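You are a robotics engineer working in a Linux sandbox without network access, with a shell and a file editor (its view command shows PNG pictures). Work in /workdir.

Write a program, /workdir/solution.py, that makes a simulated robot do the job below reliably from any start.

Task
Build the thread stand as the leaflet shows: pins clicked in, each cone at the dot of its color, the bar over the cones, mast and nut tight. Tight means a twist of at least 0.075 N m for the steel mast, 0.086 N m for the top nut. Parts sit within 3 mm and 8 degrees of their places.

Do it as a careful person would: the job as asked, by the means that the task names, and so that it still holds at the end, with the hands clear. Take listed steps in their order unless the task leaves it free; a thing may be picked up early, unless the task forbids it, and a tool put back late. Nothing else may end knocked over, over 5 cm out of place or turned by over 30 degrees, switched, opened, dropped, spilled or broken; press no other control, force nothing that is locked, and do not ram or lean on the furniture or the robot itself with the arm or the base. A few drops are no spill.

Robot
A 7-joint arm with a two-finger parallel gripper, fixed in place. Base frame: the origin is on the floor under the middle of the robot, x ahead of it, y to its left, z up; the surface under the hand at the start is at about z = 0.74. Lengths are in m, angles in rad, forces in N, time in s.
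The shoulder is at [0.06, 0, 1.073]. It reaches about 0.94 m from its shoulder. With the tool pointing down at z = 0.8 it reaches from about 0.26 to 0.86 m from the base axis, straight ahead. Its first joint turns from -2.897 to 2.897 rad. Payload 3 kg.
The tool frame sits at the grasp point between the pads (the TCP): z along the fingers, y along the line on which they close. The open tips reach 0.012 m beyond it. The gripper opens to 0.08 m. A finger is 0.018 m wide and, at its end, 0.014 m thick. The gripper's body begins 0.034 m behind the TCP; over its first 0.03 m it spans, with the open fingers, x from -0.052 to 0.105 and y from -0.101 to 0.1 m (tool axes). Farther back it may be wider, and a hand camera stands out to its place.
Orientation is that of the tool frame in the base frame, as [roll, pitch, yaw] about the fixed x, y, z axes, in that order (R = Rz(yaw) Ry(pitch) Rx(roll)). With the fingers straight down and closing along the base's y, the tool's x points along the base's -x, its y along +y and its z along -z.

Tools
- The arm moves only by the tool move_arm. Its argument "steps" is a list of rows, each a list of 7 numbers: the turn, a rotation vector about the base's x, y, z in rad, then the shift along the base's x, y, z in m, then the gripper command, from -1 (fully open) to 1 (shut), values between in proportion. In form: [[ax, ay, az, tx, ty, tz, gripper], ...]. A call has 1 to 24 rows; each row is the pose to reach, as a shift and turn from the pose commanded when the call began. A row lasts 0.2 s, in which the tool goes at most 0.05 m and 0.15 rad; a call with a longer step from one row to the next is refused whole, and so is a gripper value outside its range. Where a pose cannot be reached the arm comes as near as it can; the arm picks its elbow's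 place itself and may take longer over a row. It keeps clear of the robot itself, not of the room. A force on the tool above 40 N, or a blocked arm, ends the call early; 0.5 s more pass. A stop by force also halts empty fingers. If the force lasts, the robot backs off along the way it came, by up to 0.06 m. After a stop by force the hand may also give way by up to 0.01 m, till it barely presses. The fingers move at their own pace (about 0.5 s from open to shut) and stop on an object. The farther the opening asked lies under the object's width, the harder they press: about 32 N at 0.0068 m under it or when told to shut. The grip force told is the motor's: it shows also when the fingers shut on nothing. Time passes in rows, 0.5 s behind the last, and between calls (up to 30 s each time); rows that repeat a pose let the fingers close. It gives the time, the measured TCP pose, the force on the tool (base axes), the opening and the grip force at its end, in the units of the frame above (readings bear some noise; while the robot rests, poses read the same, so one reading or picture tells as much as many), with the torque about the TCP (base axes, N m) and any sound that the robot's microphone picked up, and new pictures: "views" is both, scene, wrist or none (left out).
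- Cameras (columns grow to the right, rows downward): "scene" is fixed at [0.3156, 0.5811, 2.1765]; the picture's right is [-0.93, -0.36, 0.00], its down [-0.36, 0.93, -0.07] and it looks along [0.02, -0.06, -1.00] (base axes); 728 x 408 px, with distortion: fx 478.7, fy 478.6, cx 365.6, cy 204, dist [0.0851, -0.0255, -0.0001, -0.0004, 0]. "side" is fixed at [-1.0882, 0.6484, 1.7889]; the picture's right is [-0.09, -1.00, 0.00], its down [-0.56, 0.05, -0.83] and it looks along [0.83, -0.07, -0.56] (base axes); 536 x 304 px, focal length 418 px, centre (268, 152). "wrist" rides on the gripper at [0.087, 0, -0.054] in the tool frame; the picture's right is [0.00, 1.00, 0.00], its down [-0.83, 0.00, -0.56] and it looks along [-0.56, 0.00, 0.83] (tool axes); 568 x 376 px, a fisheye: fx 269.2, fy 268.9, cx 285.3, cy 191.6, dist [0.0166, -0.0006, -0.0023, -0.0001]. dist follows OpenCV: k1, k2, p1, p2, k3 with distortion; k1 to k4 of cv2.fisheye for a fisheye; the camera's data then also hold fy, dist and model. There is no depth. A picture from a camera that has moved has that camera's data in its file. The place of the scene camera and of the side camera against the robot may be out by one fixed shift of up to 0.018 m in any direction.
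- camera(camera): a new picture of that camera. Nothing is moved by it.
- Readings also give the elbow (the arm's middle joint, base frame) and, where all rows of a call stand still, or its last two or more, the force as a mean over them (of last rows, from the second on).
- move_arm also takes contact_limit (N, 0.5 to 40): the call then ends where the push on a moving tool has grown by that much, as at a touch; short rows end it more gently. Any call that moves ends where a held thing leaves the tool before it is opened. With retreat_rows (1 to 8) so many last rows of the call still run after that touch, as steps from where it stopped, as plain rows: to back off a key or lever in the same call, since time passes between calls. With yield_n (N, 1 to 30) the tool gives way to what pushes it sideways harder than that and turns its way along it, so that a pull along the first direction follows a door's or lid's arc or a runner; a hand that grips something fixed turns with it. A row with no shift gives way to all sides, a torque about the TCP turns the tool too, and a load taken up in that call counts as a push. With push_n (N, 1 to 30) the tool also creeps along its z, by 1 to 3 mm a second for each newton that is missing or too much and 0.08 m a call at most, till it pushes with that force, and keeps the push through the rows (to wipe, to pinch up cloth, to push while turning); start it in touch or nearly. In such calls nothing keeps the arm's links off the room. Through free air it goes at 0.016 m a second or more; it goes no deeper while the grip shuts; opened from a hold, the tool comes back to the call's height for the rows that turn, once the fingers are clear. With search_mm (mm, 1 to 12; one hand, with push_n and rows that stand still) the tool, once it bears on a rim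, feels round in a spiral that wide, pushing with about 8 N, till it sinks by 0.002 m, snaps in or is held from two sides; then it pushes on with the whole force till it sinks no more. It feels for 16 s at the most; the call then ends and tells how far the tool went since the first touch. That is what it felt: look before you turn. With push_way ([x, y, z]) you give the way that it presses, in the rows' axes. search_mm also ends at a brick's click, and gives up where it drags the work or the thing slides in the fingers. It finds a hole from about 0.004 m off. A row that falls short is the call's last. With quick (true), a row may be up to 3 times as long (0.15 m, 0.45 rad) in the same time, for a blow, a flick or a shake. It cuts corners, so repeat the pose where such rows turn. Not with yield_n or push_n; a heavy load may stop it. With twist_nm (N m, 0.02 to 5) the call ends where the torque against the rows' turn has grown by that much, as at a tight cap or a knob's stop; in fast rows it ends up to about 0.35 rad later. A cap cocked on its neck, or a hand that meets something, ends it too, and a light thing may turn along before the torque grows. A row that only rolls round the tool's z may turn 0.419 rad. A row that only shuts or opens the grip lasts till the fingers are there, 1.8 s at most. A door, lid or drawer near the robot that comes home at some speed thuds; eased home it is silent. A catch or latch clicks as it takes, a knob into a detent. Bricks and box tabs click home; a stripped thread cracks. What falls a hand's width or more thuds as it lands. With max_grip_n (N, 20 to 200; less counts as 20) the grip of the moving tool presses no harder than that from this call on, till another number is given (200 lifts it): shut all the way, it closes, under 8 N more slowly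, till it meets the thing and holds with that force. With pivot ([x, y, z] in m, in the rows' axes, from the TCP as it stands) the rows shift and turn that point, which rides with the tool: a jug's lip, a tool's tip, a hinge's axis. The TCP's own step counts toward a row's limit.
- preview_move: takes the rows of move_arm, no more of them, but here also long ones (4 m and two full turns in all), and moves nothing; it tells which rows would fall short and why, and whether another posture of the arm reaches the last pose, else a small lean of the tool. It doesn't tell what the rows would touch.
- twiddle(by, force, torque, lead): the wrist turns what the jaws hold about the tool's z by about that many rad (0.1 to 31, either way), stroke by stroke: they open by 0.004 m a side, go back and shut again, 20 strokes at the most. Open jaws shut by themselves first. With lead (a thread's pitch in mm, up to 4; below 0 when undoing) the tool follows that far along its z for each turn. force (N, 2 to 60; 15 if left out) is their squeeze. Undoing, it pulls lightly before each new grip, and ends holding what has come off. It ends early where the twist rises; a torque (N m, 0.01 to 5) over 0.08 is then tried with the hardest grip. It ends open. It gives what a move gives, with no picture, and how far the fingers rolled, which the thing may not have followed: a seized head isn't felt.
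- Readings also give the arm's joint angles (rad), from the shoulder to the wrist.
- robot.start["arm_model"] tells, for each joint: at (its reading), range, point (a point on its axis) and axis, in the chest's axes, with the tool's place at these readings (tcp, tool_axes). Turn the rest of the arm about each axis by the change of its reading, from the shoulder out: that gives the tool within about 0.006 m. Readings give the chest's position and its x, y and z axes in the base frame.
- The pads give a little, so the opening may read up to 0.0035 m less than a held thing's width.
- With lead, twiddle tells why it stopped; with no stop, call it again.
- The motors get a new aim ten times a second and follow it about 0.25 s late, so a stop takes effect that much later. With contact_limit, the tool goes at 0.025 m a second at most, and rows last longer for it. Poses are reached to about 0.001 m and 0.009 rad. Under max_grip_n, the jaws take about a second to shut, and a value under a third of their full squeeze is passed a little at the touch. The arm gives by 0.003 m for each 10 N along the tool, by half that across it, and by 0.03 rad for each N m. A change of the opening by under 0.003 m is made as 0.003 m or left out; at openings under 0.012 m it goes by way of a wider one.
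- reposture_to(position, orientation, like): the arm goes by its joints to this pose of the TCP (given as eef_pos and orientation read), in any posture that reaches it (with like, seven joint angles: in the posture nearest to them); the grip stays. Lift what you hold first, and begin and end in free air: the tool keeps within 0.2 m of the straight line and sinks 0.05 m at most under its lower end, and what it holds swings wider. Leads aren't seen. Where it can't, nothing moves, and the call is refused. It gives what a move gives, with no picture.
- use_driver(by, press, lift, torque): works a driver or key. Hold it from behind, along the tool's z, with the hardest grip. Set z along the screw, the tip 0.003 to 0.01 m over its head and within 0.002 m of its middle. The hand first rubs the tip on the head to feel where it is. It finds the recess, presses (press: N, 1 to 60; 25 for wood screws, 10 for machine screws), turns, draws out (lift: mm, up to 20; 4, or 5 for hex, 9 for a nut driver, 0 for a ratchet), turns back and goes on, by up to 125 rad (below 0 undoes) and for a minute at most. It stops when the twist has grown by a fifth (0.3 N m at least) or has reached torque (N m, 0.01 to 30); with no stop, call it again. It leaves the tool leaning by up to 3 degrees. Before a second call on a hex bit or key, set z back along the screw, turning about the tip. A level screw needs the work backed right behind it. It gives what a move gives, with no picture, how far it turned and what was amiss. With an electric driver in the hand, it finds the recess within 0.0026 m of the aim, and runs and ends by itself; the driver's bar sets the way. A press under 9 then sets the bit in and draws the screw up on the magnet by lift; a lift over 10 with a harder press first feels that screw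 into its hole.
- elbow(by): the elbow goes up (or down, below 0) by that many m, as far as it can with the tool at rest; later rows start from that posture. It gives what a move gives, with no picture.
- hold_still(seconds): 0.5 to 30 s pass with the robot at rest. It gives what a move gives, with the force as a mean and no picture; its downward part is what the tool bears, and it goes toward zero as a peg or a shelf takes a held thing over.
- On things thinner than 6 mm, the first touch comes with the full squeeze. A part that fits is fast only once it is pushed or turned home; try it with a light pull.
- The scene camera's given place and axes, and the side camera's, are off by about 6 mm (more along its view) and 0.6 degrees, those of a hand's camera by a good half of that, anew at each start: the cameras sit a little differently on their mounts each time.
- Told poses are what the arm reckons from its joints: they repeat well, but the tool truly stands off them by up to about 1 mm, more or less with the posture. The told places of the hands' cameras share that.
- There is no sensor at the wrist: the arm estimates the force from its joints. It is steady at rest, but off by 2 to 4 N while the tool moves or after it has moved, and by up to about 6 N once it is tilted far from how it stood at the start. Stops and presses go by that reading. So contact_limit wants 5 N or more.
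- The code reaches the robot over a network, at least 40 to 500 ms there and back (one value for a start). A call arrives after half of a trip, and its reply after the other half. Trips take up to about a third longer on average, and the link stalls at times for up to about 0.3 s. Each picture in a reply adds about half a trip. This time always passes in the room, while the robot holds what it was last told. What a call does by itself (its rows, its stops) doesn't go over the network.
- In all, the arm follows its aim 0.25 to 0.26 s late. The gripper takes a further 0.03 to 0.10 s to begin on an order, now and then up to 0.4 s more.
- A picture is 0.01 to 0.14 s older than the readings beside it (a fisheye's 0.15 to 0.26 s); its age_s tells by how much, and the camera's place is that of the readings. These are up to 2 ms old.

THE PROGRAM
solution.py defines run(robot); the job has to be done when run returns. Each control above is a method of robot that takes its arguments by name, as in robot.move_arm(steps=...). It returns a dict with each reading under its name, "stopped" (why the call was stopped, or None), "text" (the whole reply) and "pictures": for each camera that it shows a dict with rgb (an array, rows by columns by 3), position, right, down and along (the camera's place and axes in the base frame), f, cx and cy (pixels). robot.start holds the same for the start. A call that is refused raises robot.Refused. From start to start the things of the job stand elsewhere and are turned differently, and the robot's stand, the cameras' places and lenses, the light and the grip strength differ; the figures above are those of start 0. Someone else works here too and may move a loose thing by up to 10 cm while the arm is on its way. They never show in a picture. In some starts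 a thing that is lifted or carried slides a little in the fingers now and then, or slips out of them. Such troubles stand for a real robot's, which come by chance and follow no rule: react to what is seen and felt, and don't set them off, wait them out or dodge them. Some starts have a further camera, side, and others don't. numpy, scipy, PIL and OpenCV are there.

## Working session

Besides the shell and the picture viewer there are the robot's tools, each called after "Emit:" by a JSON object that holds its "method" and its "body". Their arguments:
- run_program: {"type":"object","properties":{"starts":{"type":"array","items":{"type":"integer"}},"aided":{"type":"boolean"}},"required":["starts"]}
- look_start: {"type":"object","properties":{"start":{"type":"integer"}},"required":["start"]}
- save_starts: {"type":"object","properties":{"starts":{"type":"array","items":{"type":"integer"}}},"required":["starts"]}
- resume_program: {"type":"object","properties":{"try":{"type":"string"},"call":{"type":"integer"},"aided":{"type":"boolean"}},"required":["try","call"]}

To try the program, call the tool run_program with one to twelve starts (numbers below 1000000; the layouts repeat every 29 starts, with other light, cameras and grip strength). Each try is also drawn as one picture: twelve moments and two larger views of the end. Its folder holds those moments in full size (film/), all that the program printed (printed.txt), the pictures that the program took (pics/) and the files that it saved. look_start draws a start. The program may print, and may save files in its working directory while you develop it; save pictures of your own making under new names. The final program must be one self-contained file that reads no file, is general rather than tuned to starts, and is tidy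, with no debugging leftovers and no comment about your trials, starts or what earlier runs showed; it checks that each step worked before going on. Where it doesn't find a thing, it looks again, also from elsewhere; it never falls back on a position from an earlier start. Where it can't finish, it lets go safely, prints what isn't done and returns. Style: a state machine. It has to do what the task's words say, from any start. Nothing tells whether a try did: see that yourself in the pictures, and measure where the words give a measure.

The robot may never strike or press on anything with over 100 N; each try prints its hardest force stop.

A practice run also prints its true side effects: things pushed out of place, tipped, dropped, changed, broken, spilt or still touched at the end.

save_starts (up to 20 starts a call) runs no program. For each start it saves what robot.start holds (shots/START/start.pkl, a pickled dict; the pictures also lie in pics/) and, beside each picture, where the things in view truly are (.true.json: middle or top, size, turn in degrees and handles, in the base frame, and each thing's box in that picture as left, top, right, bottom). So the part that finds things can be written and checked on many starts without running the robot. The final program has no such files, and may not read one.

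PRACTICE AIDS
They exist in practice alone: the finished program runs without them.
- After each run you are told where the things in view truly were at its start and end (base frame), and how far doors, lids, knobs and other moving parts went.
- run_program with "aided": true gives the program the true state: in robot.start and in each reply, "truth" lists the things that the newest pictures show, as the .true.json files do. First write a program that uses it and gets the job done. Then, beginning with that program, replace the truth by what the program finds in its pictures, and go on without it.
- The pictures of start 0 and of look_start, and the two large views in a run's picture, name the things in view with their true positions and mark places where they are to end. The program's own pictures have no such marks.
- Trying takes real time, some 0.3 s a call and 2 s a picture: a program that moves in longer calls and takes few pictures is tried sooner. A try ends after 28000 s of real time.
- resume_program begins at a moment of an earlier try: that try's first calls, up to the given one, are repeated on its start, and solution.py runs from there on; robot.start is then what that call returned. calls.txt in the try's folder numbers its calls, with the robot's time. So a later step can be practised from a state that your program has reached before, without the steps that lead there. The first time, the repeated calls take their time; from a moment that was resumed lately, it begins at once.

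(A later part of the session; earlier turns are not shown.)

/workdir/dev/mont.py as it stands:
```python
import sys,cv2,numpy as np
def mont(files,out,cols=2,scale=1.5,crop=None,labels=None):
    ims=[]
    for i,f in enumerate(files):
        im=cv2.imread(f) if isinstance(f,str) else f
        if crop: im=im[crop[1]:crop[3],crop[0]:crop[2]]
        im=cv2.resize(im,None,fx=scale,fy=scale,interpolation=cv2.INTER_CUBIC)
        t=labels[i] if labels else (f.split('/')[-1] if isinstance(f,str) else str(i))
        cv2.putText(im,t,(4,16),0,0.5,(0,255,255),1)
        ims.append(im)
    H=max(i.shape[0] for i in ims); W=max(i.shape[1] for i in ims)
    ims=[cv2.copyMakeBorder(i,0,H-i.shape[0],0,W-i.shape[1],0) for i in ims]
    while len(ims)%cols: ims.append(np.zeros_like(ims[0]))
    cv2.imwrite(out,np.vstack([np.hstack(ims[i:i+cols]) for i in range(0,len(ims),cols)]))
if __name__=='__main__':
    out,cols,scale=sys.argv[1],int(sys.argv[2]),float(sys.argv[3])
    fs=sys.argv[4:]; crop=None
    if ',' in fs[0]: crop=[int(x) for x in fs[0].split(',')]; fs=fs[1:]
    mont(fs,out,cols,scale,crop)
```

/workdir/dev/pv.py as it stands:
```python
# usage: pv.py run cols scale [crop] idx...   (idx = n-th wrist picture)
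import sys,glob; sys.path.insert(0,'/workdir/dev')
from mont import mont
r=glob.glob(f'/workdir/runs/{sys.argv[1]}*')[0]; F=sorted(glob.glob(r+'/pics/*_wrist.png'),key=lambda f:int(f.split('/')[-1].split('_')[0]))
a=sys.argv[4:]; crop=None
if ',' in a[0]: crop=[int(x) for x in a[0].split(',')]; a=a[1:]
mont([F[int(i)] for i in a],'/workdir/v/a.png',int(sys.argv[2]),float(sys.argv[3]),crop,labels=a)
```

View /workdir/v/a.png

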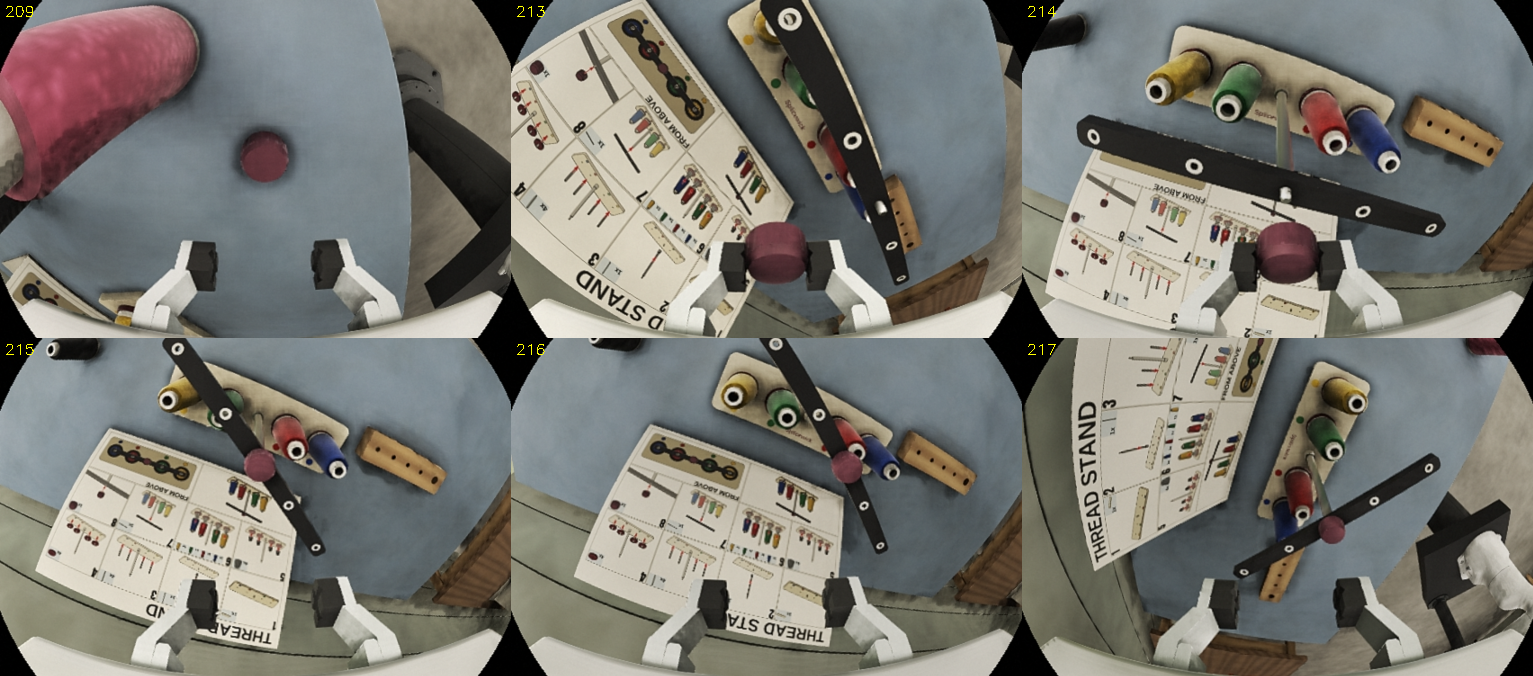

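```bash
cd /workdir && for r in runs/03[189]* runs/040*; do echo "$(basename $r) $(awk '/^== nut/{f=1} f' $r/debug.txt | grep "grip\|twiddle\|done c" | awk '/grip/{printf "g%s ",$3} /twiddle/{printf "%s/%s ",$2,$3} /done/{printf "skew %s",$NF}')  | mast $(awk '/^== pin/{exit} 1' $r/debug.txt | grep twiddle | awk '{printf "%s/%s ",$2,$3}')"; done
```

```text
031_start0 g31.9 0.9877/16.232 0.9855/15.708 0.9845/4.084 skew -3.0  | mast 0.9505/19.373 0.9493/3.927 
031_start11 g42.8 0.9893/16.406 0.9879/15.533 0.9874/4.102 skew 2.6  | mast 0.9502/19.897 0.9501/4.398 
031_start13   | mast 
031_start2 g32.3 0.9908/16.406 0.9889/15.533 0.9887/4.538 skew -1.6  | mast 0.9515/16.755 0.9499/6.807 
031_start5   | mast 0.9514/19.373 0.9509/3.927 
038_start5 g35.1 0.9884/16.232 0.9862/15.708 0.9863/4.084 skew -3.8  | mast 0.9884/16.232 0.9862/15.708 0.9863/4.084 
039_start10 g24.7 0.9884/19.373 0.9864/16.668 skew -0.1  | mast 0.95/19.373 0.9503/4.311 
039_start13 g38.8 0.989/16.406 0.9883/15.708 0.9871/4.102 skew -2.5  | mast 0.9498/19.897 0.9487/4.189 
039_start14 g43.3 0.9888/16.232 0.9858/15.708 0.9849/4.102 skew 0.1  | mast 0.9494/19.373 0.9485/4.643 
039_start15 g23.1 0.9876/19.548 0.9844/16.493 skew 0.3  | mast 0.9512/16.755 0.9495/7.697 
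039_start16 g26.8 0.9878/19.373 0.9841/16.668 skew -4.2  | mast 0.9513/19.897 0.95/3.648 
039_start20 g40.7 0.9883/16.581 0.9858/15.708 0.9859/3.648 skew -1.6  | mast 0.9512/19.722 0.9505/3.944 
039_start21 g41.3 0.9883/16.406 0.9845/15.533 0.9841/4.102 skew -0.7  | mast 0.9507/19.373 0.9501/4.398 
039_start22 g30.6 0.9878/16.406 0.9867/15.533 0.9854/4.102 skew -4.2  | mast 0.9503/19.897 0.9487/3.752 
040_start23   | mast 
040_start24 g40.7 0.9877/19.373 0.985/15.708 0.9846/1.117 skew 0.6  | mast 0.9536/16.93 0.9519/6.789 
040_start26 g41.6 0.9876/16.406 0.9849/15.708 0.9836/3.648 skew -1.2  | mast 0.9509/19.373 0.949/3.927 
040_start30 g22.9 0.9885/19.373 0.9862/15.708 0.9861/0.733 skew -1.5  | mast 0.9512/16.93 0.9494/6.353 
040_start32 g39.0 0.9888/16.232 0.9858/15.708 0.9855/4.102 skew -1.8  | mast 0.95/19.373 0.9487/3.944 
040_start33 g24.2 0.9865/19.373 0.9841/16.668 skew -0.2  | mast 0.9514/19.722 0.9514/3.944 
040_start36 g21.8 0.9881/19.548 0.9853/16.65 skew 0.8  | mast 0.9506/19.373 0.9504/3.648 
040_start37 g23.8 0.9868/16.406 0.9823/18.85 0.982/1.047   | mast 0.9471/19.897 0.9461/4.381 
040_start41 g25.5 0.9891/16.232 0.9859/15.708 0.9847/4.102 skew -3.6  | mast 0.9508/19.199 0.9501/4.084 
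040_start47 g36.0 0.9893/16.406 0.986/15.708 0.9859/3.648 skew -0.1  | mast 0.9516/19.897 0.9502/3.77 
040_start48   | mast 
040_start64 g37.5 g37.7 0.9884/16.406 0.9859/15.533 0.9851/4.102 skew -0.2  | mast 0.95/20.001 0.9502/3.316 
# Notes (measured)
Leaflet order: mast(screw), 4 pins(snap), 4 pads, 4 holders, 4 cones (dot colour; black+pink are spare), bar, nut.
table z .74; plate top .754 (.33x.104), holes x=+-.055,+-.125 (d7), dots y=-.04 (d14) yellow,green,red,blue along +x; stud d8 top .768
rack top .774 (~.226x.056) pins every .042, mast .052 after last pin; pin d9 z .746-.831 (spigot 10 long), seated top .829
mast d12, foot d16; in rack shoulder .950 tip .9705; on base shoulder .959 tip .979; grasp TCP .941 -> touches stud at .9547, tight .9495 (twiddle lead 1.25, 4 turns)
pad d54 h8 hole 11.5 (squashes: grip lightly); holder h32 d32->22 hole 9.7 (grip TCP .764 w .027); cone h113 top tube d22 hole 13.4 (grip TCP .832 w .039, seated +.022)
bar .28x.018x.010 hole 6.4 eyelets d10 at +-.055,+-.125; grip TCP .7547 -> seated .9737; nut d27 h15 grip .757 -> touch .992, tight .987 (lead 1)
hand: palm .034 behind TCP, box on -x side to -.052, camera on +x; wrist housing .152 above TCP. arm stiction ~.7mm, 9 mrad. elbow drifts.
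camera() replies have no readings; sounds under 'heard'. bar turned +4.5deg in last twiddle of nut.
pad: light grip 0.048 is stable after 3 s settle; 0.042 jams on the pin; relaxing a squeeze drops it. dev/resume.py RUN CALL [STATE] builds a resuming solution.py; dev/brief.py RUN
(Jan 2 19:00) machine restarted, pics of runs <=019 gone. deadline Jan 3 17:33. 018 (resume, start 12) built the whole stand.
019 findings: 28: 124 N hit in explore's calibration looks; 19: pose after twiddle outside roll model; 3: pin lost on lift, false 'rack gone';
pad/bar 'did not go down' (3,11,25,27); 25 nut; 4: pad missed pin unnoticed; 0,27: no base marks with load; 0,11 far pads
```

```bash
cd /workdir && grep -B18 "c237/p71 verify" runs/040_start26/debug.txt | cut -c1-150;  grep -B12 "c350/p136 verify" runs/040_start26/debug.txt | cut -c1-150; grep -B12 "c265/p79 verify" runs/040_start37/debug.txt | cut -c1-150; grep -B9 "c228/p66" runs/040_start64/debug.txt | cut -c1-150;  grep -B9 "c204/p62" runs/039_start21/debug.txt | cut -c1-150; python3 dev/pv.py 040_start26 3 0.9 67 68 69 132 133 134
```

```text
  base 4 [ 0.02 -0.69  0.02]
  sits [0.55 0.16]
  done c206/p63 644.3 
== pad -0.125 from [0.23 0.73] r 0.75 tilt -12/-12 lean 0 merit 0.88 rel 83 -> 38 
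  seen [ 0.1  -0.07]
  redness 0.6561 12
  there True c211/p66
  at [ 0.1   0.28 -0.61] swivel -13
   !! 216 move_arm None stopped in row 2: the held thing left the tool; the commanded pose is now the measured one
  grip 0.0468 4.0 c218/p67
  base 2 [[-0.2, -0.5], [-0.1, -0.5]]
  arrive c221/p68 0.0468
  felt 5831 0
  over [-1.45  0.16  2.5 ] swivel 0
  lowered [ -0.85   0.36 -13.  ] 
  base 4 [ 0.2   0.16 -0.03]
  base 4 [0.43 0.14 0.06]
  base 4 [-0.14  0.05  0.02]
>>> c237/p71 verify: the pad does not show in its place
  redness 0.7818 12
  there True c326/p131
  at [ 0.22  0.4  -0.18] swivel -0
  grip 0.0487 2.0 c332/p132
  base 3 [ 0.1 -0.3  0. ]
  arrive c335/p133 0.0487
  felt 7185 0
  over [-0.03  0.17  2.7 ] swivel -2
  lowered [  0.16   0.1  -16.9 ] 
  base 4 [-0.3   0.51  0.03]
  base 4 [ 0.45 -0.58 -0.02]
  base 4 [-0.31  0.32 -0.09]
>>> c350/p136 verify: the pad does not show in its place
  there True c241/p74
  at [0.03 0.09 1.06] swivel -10
   !! 246 move_arm None stopped in row 3: the held thing left the tool; the commanded pose is now the measured one
  grip 0.0489 2.7 c248/p75
  base 1 [[0.4, 0.6]]
  arrive c251/p76 0.0489
  felt 6418 0
  over [-0.23  0.09  2.5 ] swivel -11
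  lowered [ -0.2   -0.15 -42.8 ] 
  base 4 [0.7  0.14 0.03]
  base 3 [ 0.04 -0.01 -0.05]
  base 3 [-0.25 -0.17  0.13]
>>> c265/p79 verify: the pad does not show in its place
  redness 0.6949 12
  there True c210/p64
  at [ 0.1  -0.02 -0.25] swivel -20
   !! 215 move_arm None stopped in row 2: the held thing left the tool; the commanded pose is now the measured one
  grip 0.0462 5.1 c217/p65
  base 3 [-0.61  0.21  0.01]
  arrive c220/p66 0.0462
  felt 6289 0
  over [-0.01 -0.01  2.3 ] swivel 8
>>> c228/p66 fit: the pad slipped out of the fingers
  there True c186/p60
  at [-0.28 -0.32  0.1 ] swivel -4
   !! 191 move_arm None stopped in row 3: the held thing left the tool; the commanded pose is now the measured one
  grip 0.0482 2.6 c193/p61
  base 2 [[0.4, 0.1], [0.6, -0.3]]
  arrive c196/p62 0.0482
  felt 5280 0
  over [-0.3   0.78  3.  ] swivel 8
  lowered [ 0.1   1.18 -1.  ] 
>>> c204/p62 fit: the pad did not find its place
```

View /workdir/v/a.png

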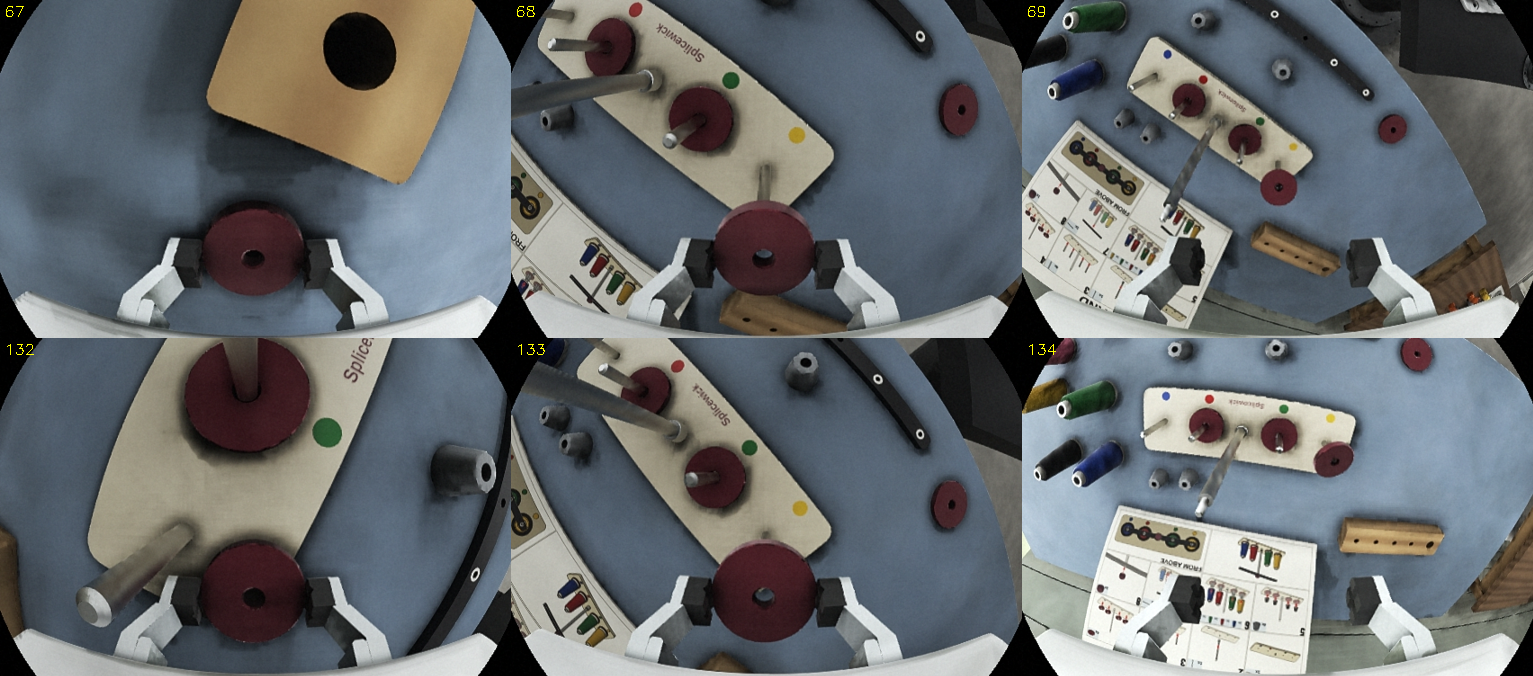

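```bash
cd /workdir && wc -l src/*.py && cat dev/build.sh && cat dev/ed.py && ls runs 2>/dev/null | tail -30; ls
```

```text
   134 src/a_head.py
   118 src/b_view.py
   182 src/c_find.py
   211 src/d_measure.py
   125 src/d_seek.py
   346 src/e_plan.py
   166 src/f_arm.py
   322 src/g_scene.py
   836 src/h_build.py
   120 src/z_debug.py
  2560 total
#!/bin/bash
cd /workdir; cat src/[a-z]_*.py > solution.py; python3 -c "import ast;ast.parse(open('solution.py').read())" && wc -l solution.py
import re
def sub(f,a,b,n=1):
    p='/workdir/src/'+f; s=open(p).read(); assert s.count(a)>=1,(f,a); assert n==0 or s.count(a)==n,(f,a,s.count(a)); open(p,'w').write(s.replace(a,b))
def between(f,a,b,new):
    p='/workdir/src/'+f; s=open(p).read(); i=s.index(a); j=s.index(b,i) if b else len(s); open(p,'w').write(s[:i]+new+s[j:])
033_start10
034_start14
035_start16
035_start20
035_start21
035_start22
036_start13
036_start5
037_start5
038_start5
039_start10
039_start13
039_start14
039_start15
039_start16
039_start20
039_start21
039_start22
040_start23
040_start24
040_start26
040_start30
040_start32
040_start33
040_start36
040_start37
040_start41
040_start47
040_start48
040_start64
dev
old_src
pics
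runs
shots
solution.py
src
src_ctx6
src_ctx8
start0
tab.py
tab2.py
v
```

```bash
cd /workdir && sed -n 1,430p src/h_build.py
```

```text
# ---------------------------------------------------------------- the job

class State(Enum):
    EXPLORE = auto()
    SURVEY = auto()
    SEEK = auto()
    CHOOSE = auto()
    DRAG = auto()
    INSPECT = auto()
    PICK = auto()
    CARRY = auto()
    FIT = auto()
    TIGHTEN = auto()
    VERIFY = auto()
    ALIGN = auto()
    SET_DOWN = auto()
    RECOVER = auto()
    FINISH = auto()
    END = auto()


@dataclass
class Job:
    """One part on its way: to a station on the base, or (station None) to a handier spot on the table."""
    thing: Thing
    station: float
    pick: Pose
    place: Pose


class Builder:
    SURVEY_HEIGHT, LOOK_HEIGHT = 1.12, 1.05
    WIDEST_AZIMUTH = 2.05
    STEEPEST = np.radians(67)   # tilt of the hand, to stand a fallen part up
    FAIR = 0.25                 # the merit of a job that needs no preparing
    MOST_SETBACKS = 12          # in a row, with no part fitted in between

    def __init__(self, robot):
        self.arm = Arm(robot)
        self.planner = Planner(robot.start)
        self.scene = Scene()
        self.scene.table = table_colour(robot.start["pictures"]["wrist"])
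        self.span = None            # the azimuths between which the table lies
        self.tour = []              # the poses from which the table was first seen, with their views
        self.views = []             # of the latest survey
        self.job = self.load = None
        self.felt = None            # the pixels that a pad filled when it was taken
        self.foreseen = []          # parts for which it is settled whether they can wait where they are
        self.spares_shifted = []    # where spare cones were put that stood in the way
        self.bar_skew = self.bar_aim = 0.0
        self.setbacks = 0

    def run(self, state=State.EXPLORE):
        while state is not State.END:
            CHECKPOINT(self, state)
            try:
                state = getattr(self, state.name.lower())()
            except (Setback, self.arm.robot.Refused) as setback:
                print(f"{state.name.lower()}: {setback}")
                self.setbacks += 1
                state = State.END if state is State.FINISH else State.RECOVER
        left = [f"{len(self.scene.open_places(kind))} x {kind}" for kind in ORDER if self.scene.open_places(kind)]
        print("Not done: " + ", ".join(left) if left else "The stand is built.")

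    # ---- going

    def holding(self):
        if self.load.kind == "pad":
            return self.arm.feels_grip()
        return self.arm.width > HANDLING[self.load.kind].width - 0.005

    def check_hold(self):
        if self.load and not self.holding():
            self.arm.line(rest=4)
            if not self.holding():
                kind, self.load = self.load.kind, None
                raise Setback(f"the {kind} slipped out of the fingers")

    def travel(self, goal, **options):
        stopped = None
        for _ in range(3):
            if stopped == Arm.FELL_SHORT or self.arm.twisted():
                self.unwind()
            legs = self.planner.route(self.arm.pose, goal, self.scene.obstacles(), self.arm.opening, self.load)
            stopped = self.arm.follow(legs, **options)
            self.check_hold()
            if not stopped:
                return
            if stopped != Arm.FELL_SHORT and "left the tool" not in stopped:
                break
        raise Setback(f"stopped on the way ({stopped})")

    def rise(self):
        """Goes straight up as far as the arm reaches, then to where it is above everything."""
        self.arm.ease_wrist(*self.planner.roll_range)
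        pose = self.arm.pose
        z = max(pose.position[2], self.SURVEY_HEIGHT + (np.linalg.norm(self.load.foot) if self.load else 0.0))
        self.arm.line(self.planner.ceiling(pose, z).position, step=0.02, contact_limit=30)
        high = self.planner.within_reach(pose.at_height(z))
        if high:
            self.arm.line(high.position, step=0.02)
        return self.arm.position[2] > z - 0.03

    def unwind(self):
        """Gives the joints room again."""
        DBG('   ** unwind', self.arm.joints)
        if self.rise():
            azimuth = np.clip(self.planner.polar(self.arm.position)[1], -self.WIDEST_AZIMUTH, self.WIDEST_AZIMUTH)
            position = self.planner.cartesian(0.6, azimuth, self.arm.position[2] + 0.03)
            tilt = np.clip(self.arm.pose.tilt, -0.5, 0.3) if self.load else 0.0
            self.arm.straighten(self.planner.within_reach(Pose(position, azimuth, tilt)))
        DBG('   ** unwound', self.arm.joints)

    # ---- looking

    def view(self):
        return View(self.arm.reply["pictures"]["wrist"], self.scene.mount, self.scene.table,
                    0.0 if self.load else self.arm.width)

    def look_from(self, pose):
        if pose is None:
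            raise Setback("no free place to look from")
        self.travel(pose, views="wrist")
        return self.view()

    def viewpoint(self, point, grip, z, slant, aside=0.0):
        return self.planner.viewpoint(point, grip, z, slant, aside, self.scene.obstacles(), self.arm.opening, self.load)

    def viewpoints(self, centre, points, grip, z, obstacles):
        """Poses near the grip that look at the centre, those first that have the most of the points in view."""
        options = []
        for turn, slant, aside in itertools.product((0, 0.7, -0.7, 1.5, -1.5), (0.3, 0.55), (0, 0.07, -0.07)):
            pose = self.viewpoint(centre, replace(grip, yaw=grip.yaw + turn), z, slant, aside)
            if pose and self.planner.suits(pose):
                seen = sum(would_see(pose, point, obstacles, self.load) for point in points)
                options.append((seen + 3 - 0.8 * abs(turn) - 3 * abs(aside) - slant, pose))
        return ranked(options)

    def lookout(self, azimuth, outer=False):
        azimuth = np.clip(azimuth, -self.WIDEST_AZIMUTH, self.WIDEST_AZIMUTH)
        return Pose(self.planner.cartesian(0.73 if outer else 0.46, azimuth, self.SURVEY_HEIGHT),
                    azimuth, 0.0 if outer else -0.15)

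    def arc(self, step, outer):
        """Lookouts from one end of the table to the other, which are other ones after each setback."""
        count = int(np.ptp(self.span) / step) + 2 + self.setbacks % 3
        return [self.lookout(azimuth, outer) for azimuth in np.linspace(*self.span, count)]

    # ---- states: getting to know the table

    def explore(self):
        """Follows the table to both its ends, finds the base and calibrates the camera on it."""
        def has_table(view, azimuth):
            line = np.array([self.planner.cartesian(radius, azimuth, TABLE) for radius in np.arange(0.4, 0.85, 0.01)])
            return (np.abs(view.sample(line)[:, 1:]).max(1) < 0.12).sum() >= 8

        scene, step = self.scene, 0.33 - 0.04 * (self.setbacks % 3)
        self.arm.line(lift(self.arm.position[:2], self.SURVEY_HEIGHT))
        first = self.planner.polar(self.arm.position)[1]
        inner = {first: self.look_from(self.lookout(first))}
        for way in (step, -step):
            azimuth = first
            while azimuth * np.sign(way) < self.WIDEST_AZIMUTH - 0.15 and has_table(inner[azimuth], azimuth + way):
                azimuth += way
                inner[azimuth] = self.look_from(self.lookout(azimuth))
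        scene.table = np.median([table_colour(view.picture) for view in inner.values()], 0)
        self.span = min(inner), max(inner)
        tour = [(self.lookout(azimuth), View(inner[azimuth].picture, scene.mount, scene.table))
                for azimuth in sorted(inner, reverse=True)]
        tour += [(pose, self.look_from(pose)) for pose in self.arc(0.25, outer=True)]

        base = scene.find_base([view for _, view in tour])
        if not base:
            raise Setback("the base is not to be seen")
        centre, azimuth = lift(base.xy, PLATE), self.planner.polar(base.xy)[1]
        for turn, tilt, slant in ((-1.4, 0, 0.3), (0, 0, 0.3), (1.5, 0, 0.3), (1.5, -0.35, 0.6), (3.0, 0, 0.3)):
            pose = self.viewpoint(centre, Pose(centre, azimuth + turn, tilt), 1.04, slant)
            tour.append((pose, self.look_from(pose)))
        views = [view for _, view in tour]
        scene.calibrate(views, base)
        DBG('mount', scene.mount[:3] * 1e3, np.degrees(scene.mount[3:]), 'views', len(views), 'az', np.degrees(self.span))
        scene.map(views)
        self.tour, scene.kit = tour, [replace(thing) for thing in scene.loose]
        SURVEYED(self)
        return State.CHOOSE

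    def survey(self):
        """Looks over the whole table again, from where it was first seen; if setbacks go on, from elsewhere too."""
        self.arm.opening = 0.08
        self.views = []
        for pose, earlier in self.tour:
            self.views.append(self.look_from(pose))
            self.views[-1].earlier = earlier
        if self.setbacks > 2:
            self.views += [self.look_from(pose) for pose in self.arc(0.25, outer=self.setbacks % 2)]
        self.scene.map(self.views)
        SURVEYED(self)
        return State.SEEK

    def close_views(self, thing):
        """Looks at a thing from nearby and from all sides."""
        z, views = max(thing.top + 0.065, thing.middle[2] + 0.7 * HEIGHT[thing.kind]), []
        self.scene.loose.append(thing)
        try:
            for turn in (-1.2, 0.0, 1.3, 2.6):
                pose = self.viewpoint(thing.middle, Pose(None, self.planner.polar(thing.xy)[1] + turn), z, 0.3)
                if pose:
                    views.append(self.look_from(pose))
        finally:
            self.scene.loose.remove(thing)
        return views

    def seek(self):
        """Finds out where and how the parts lie that the survey did not find standing on the table."""
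        scene = self.scene
        for part in scene.missing():
            fits = []
            for guess in scene.seek(self.views, part):
                fits.append(scene.refit(self.close_views(guess), guess))
                DBG('  close', PIC())
                if fits[-1][0] > 0.35:
                    break
            evidence, found = best_of(fits)
            if evidence > 0.25:
                scene.loose.append(found)
        return State.CHOOSE

    # ---- states: deciding

    @staticmethod
    def opening(thing, yaw):
        """How wide the jaws are, to pass round the thing with the hand at that yaw."""
        return HANDLING[thing.kind].opening + 0.028 * abs(np.sin(thing.lean) * np.sin(yaw - thing.yaw))

    def lying_grips(self, thing, obstacles):
        """The ways to hold a fallen part. A rod may be taken aslant if it has room to swing as the jaws shut."""
        grips, everything = [], np.r_[obstacles, balls(thing)]
        for point, turn in itertools.product(thing.on_axis(LYING_HOLDS[thing.kind]), np.radians(np.arange(-90, 90, 15))):
            floor, slant = self.scene.floor(point[:2]), abs(np.sin(thing.lean) * np.sin(turn))
            swung = replace(thing, xy=point[:2] + turn2(turn) @ (thing.xy - point[:2]), yaw=thing.yaw + turn)
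            may_swing = thing.kind in RODS and room(swung, obstacles[obstacles[:, 2] > floor]) > 0
            if slant < (0.75 if may_swing else 0.3 if thing.kind == "pad" else 0.09):
                for yaw in (swung.yaw, swung.yaw + np.pi):
                    found = self.planner.grips(point, [yaw], everything, self.opening(thing, yaw), 0.04, floor=floor)
                    grips += [((1 - slant) * merit, pose) for merit, pose in found if merit]
        return grips

    def pick_grips(self, thing, obstacles, thorough=False):
        """The ways to hold the thing where it is. A thorough search also takes a pad short of its middle."""
        if thing.lean:
            return self.lying_grips(thing, obstacles)
        handling = HANDLING[thing.kind]
        yaws = np.r_[Planner.YAWS, Planner.YAWS + np.radians(5)] if thorough else Planner.YAWS
        return self.planner.grips(lift(thing.xy, thing.foot + handling.hold_at),
                                  thing.yaw + np.array([0, np.pi]) if thing.kind == "bar" else yaws,
                                  obstacles, handling.opening, 0.04, floor=max(thing.foot, TABLE),
                                  insets=(0.0, 0.003, 0.006) if thorough and thing.kind == "pad" else (0.0,))

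    def place_grips(self, kind, station, scene, but=None):
        handling, base = HANDLING[kind], scene.base
        yaws = base.yaw + (np.array([0, np.pi]) if kind == "bar" else Planner.YAWS)
        return self.planner.grips(lift(base.at(station), handling.release + handling.hold_at), yaws,
                                  scene.obstacles(but, station), handling.opening,
                                  handling.entry - handling.release + 0.022, 1.5 if kind in THREAD_PITCH else 0.0)

    @staticmethod
    def match(thing, station, picks, places):
        """The best job that takes the thing and leaves it with the hand at one and the same tilt."""
        lean_cost = 2.0 if thing.kind in THREAD_PITCH else 0.3
        return best_of((a * b / (1 + lean_cost * abs(pick.tilt)), Job(thing, station, pick, place))
                       for (a, pick), (b, place) in zip(picks, places))

    def choose(self):
        """Settles which part goes where next, and how the hand stands at both ends."""
        scene, kind = self.scene, self.scene.step
        self.planner.daring = 0.001 * np.clip(self.setbacks - 1, 0, 5)
        for thing in scene.loose:
            if thing.lean:
                if self.plan_righting(thing):
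                    return State.PICK
                if self.plan_clearing(thing, 0.0):
                    return State.INSPECT
                if self.plan_drag(thing, 0.0):
                    return State.DRAG
        if kind is None:
            return State.FINISH
        if self.plan_ahead():
            return State.INSPECT
        stations = scene.open_places(kind)
        things = list(dict.fromkeys(thing for x in stations for thing in scene.candidates(kind, x)))
        if not things:
            raise Setback(f"no {kind} is to be seen")
        picks = {thing: self.pick_grips(thing, scene.obstacles(but=thing)) for thing in things}
        places = {x: self.place_grips(kind, x, scene, things[0] if len(things) == 1 else None) for x in stations}
        jobs = {(thing, x): self.match(thing, x, picks[thing], places[x])
                for x in stations for thing in scene.candidates(kind, x)}
        pairings = itertools.permutations(things + [None] * (len(stations) - len(things)), len(stations))
        chosen = max(([jobs[pair] for pair in zip(pairing, stations) if pair in jobs] for pairing in pairings),
                     key=lambda chosen: sum(np.log(1 + 1000 * merit) for merit, _ in chosen))
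        merit, self.job = next((option for option in chosen if option[0] > self.FAIR), best_of(chosen))
        if merit <= self.FAIR:
            for thing in (thing for thing in things if thing.foot != IN_RACK):
                ease = best_of(picks[thing])[0]
                if picks[thing] and self.plan_relay(thing, scene, merit):
                    return State.INSPECT
                if ease < 0.5 and self.plan_drag(thing, ease):
                    return State.DRAG
                if ease < 0.5 and self.plan_clearing(thing, ease):
                    return State.INSPECT
        if merit == 0:
            raise Setback(f"the hand has no room to take a {kind} to its place")
        CHOSEN(self, merit)
        return State.INSPECT

    def plan_righting(self, thing):
        """Plans to stand a fallen part up: a rod in its place on the base, any other part on the table.

        Where the hand cannot tilt that far, the part is left leaning so little that it tips upright by
        itself. Failing that, it is laid on its side at a handier spot.
        """
        scene, kind, others = self.scene, thing.kind, self.scene.obstacles(but=thing)
        handling = HANDLING[kind]
        holds = [(ease, pick, Load.of(thing, pick.position, pick.axes))
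                 for ease, pick in sorted(self.lying_grips(thing, others), key=lambda grip: -grip[0])]
        spots = [spot.xy for spot in scene.free_spots(thing) if 0.42 < self.planner.polar(spot.xy)[0] < 0.74]
        spots = spots[:3] + spots[3:100:16]

        @functools.cache
        def able(lean):
            """The easiest holds with which the hand can give the part that lean."""
            return [hold for hold in holds if abs(hold[2].pose(replace(thing, lean=lean)).tilt) < self.STEEPEST][:24]

        def to_base():
            for (ease, pick, load), x, yaw in itertools.product(able(0.0), scene.open_places(kind), Planner.YAWS):
                place = load.pose(Thing(kind, scene.base.at(x), yaw, handling.release))
                merit = self.planner.merit(place, others, handling.opening, 0.05)
                yield ease * merit * np.cos(place.tilt), Job(thing, x, pick, place)

        def to_table(lean):
            for sign, (rank, xy), yaw in itertools.product((1, -1), enumerate(spots), Planner.YAWS[::3]):
                onward = Pose(lift(xy, TABLE + 0.03), yaw + np.pi * (sign < 0), -0.6)
                handy = self.planner.merit(onward, others, handling.opening, 0.04) ** 2 if lean > 1.5 else 1.0
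                for ease, pick, load in able(sign * lean) if handy else ():
                    place = load.pose(thing.rested(xy, TABLE, yaw, sign * lean)).over(TABLE)
                    merit = self.planner.merit(place, others, handling.opening, 0.04, load=load)
                    yield ease * merit * handy * 0.93 ** rank, Job(thing, None, pick, place)

        tipping = np.arctan(2 * RADIUS[kind] / HEIGHT[kind])
        ways = [to_base()] if kind in RODS else [to_table(share * tipping) for share in (0.0, 0.25, 0.45, 0.65)]
        for way in ways + [to_table(LYING[kind] + extra) for extra in (0.0, 0.2, 0.4) if extra == 0 or thing.lean > 2.3]:
            merit, job = best_of(way)
            if merit > 0.03:
                self.job = job
                CHOSEN(self, merit)
                return True
        return False

    def plan_ahead(self):
        """Plans to move a part while that is still easy, if the growing stand would bar the way to it."""
        for thing in self.scene.loose:
            if thing.kind in SIGHT_HEIGHT and thing not in self.foreseen and self.scene.wanted(thing):
                self.foreseen.append(thing)
                if thing.kind != self.scene.step:
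                    then = self.scene.ahead(thing.kind)
                    ease = best_of(self.pick_grips(thing, then.obstacles(but=thing)))[0]
                    DBG('  ahead', thing.kind, thing.xy, ease) if ease < 0.5 else None
                    if ease < 0.3 and self.plan_relay(thing, then, ease + 0.1):
                        return True
        return False

    def plan_relay(self, thing, then, to_beat):
        """Plans to set the thing down at a spot where it is easier to take in the scene as it is then."""
        kind, others, later = thing.kind, self.scene.obstacles(but=thing), then.obstacles(but=thing)
        picks = self.pick_grips(thing, others, thorough=True)
        ease = best_of(picks)[0]
        if kind == "bar" or ease < to_beat + 0.1:
            return False
        ends = [self.place_grips(kind, x, then) for x in then.open_places(kind) if thing in then.candidates(kind, x)]
        if max(best_of(places)[0] for places in ends) < to_beat + 0.2:
            return False
        spots = [spot for spot in self.scene.free_spots(thing) if 0.52 < self.planner.polar(spot.xy)[0] < 0.76]
        for spot in spots[:120:3]:
            merit, job = self.match(thing, None, picks, self.pick_grips(spot, others))
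            if merit > 0.5 * ease:
                grips = self.pick_grips(spot, later)
                onward = max(self.match(thing, None, grips, places)[0] for places in ends)
                if onward > max(to_beat + 0.1, self.FAIR) and best_of(grips)[0] > 0.6:
                    self.job = job
                    CHOSEN(self, merit)
                    return True
        return False

    def plan_slide(self, moved, starts, opening, ways, longest, outcome, least):
        """Plans the straight move of a thing, by one of the poses, whose outcome is best and over least."""
        others, best = self.scene.obstacles(but=moved), (least, None)
        for spot in self.scene.slides(moved, ways, longest):
            stroke = self.planner.stroke(starts, spot.xy - moved.xy, others, opening)
            if stroke:
                best = best_of([best, (outcome(spot), stroke)])
            if best[0] > 0.75:
                break
        if best[1]:
            self.job = Job(moved, None, *best[1])
            CHOSEN(self, -best[0])
        return bool(best[1])

    def plan_clearing(self, thing, ease):
        """Plans to set a neighbour aside if that makes room for the hand; a spare cone by a little, and once."""
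        scene = self.scene
        for other in scene.loose:
            shifted = any(np.linalg.norm(other.xy - xy) < 0.015 for xy in self.spares_shifted)
            near = other is not thing and np.linalg.norm(other.xy - thing.middle[:2]) < 0.25
            if shifted or not near or other.lean or other.kind not in SIGHT_HEIGHT:
                continue
            rest = [standing for standing in scene.things(but=thing) if standing is not other]

            def outcome(*spot):
                return best_of(self.pick_grips(thing, cloud([*rest, *spot])))[0]

            starts = ranked(self.pick_grips(other, scene.obstacles(but=other)))
            if outcome() > ease + 0.2 and self.plan_slide(other, starts, HANDLING[other.kind].opening, circle(16),
                                                          0.12 if scene.wanted(other) else 0.03, outcome, ease + 0.15):
                if not scene.wanted(other):
                    self.spares_shifted.append(self.job.place.position[:2])
                return True
        return False

    @staticmethod
    def drags(thing):
```

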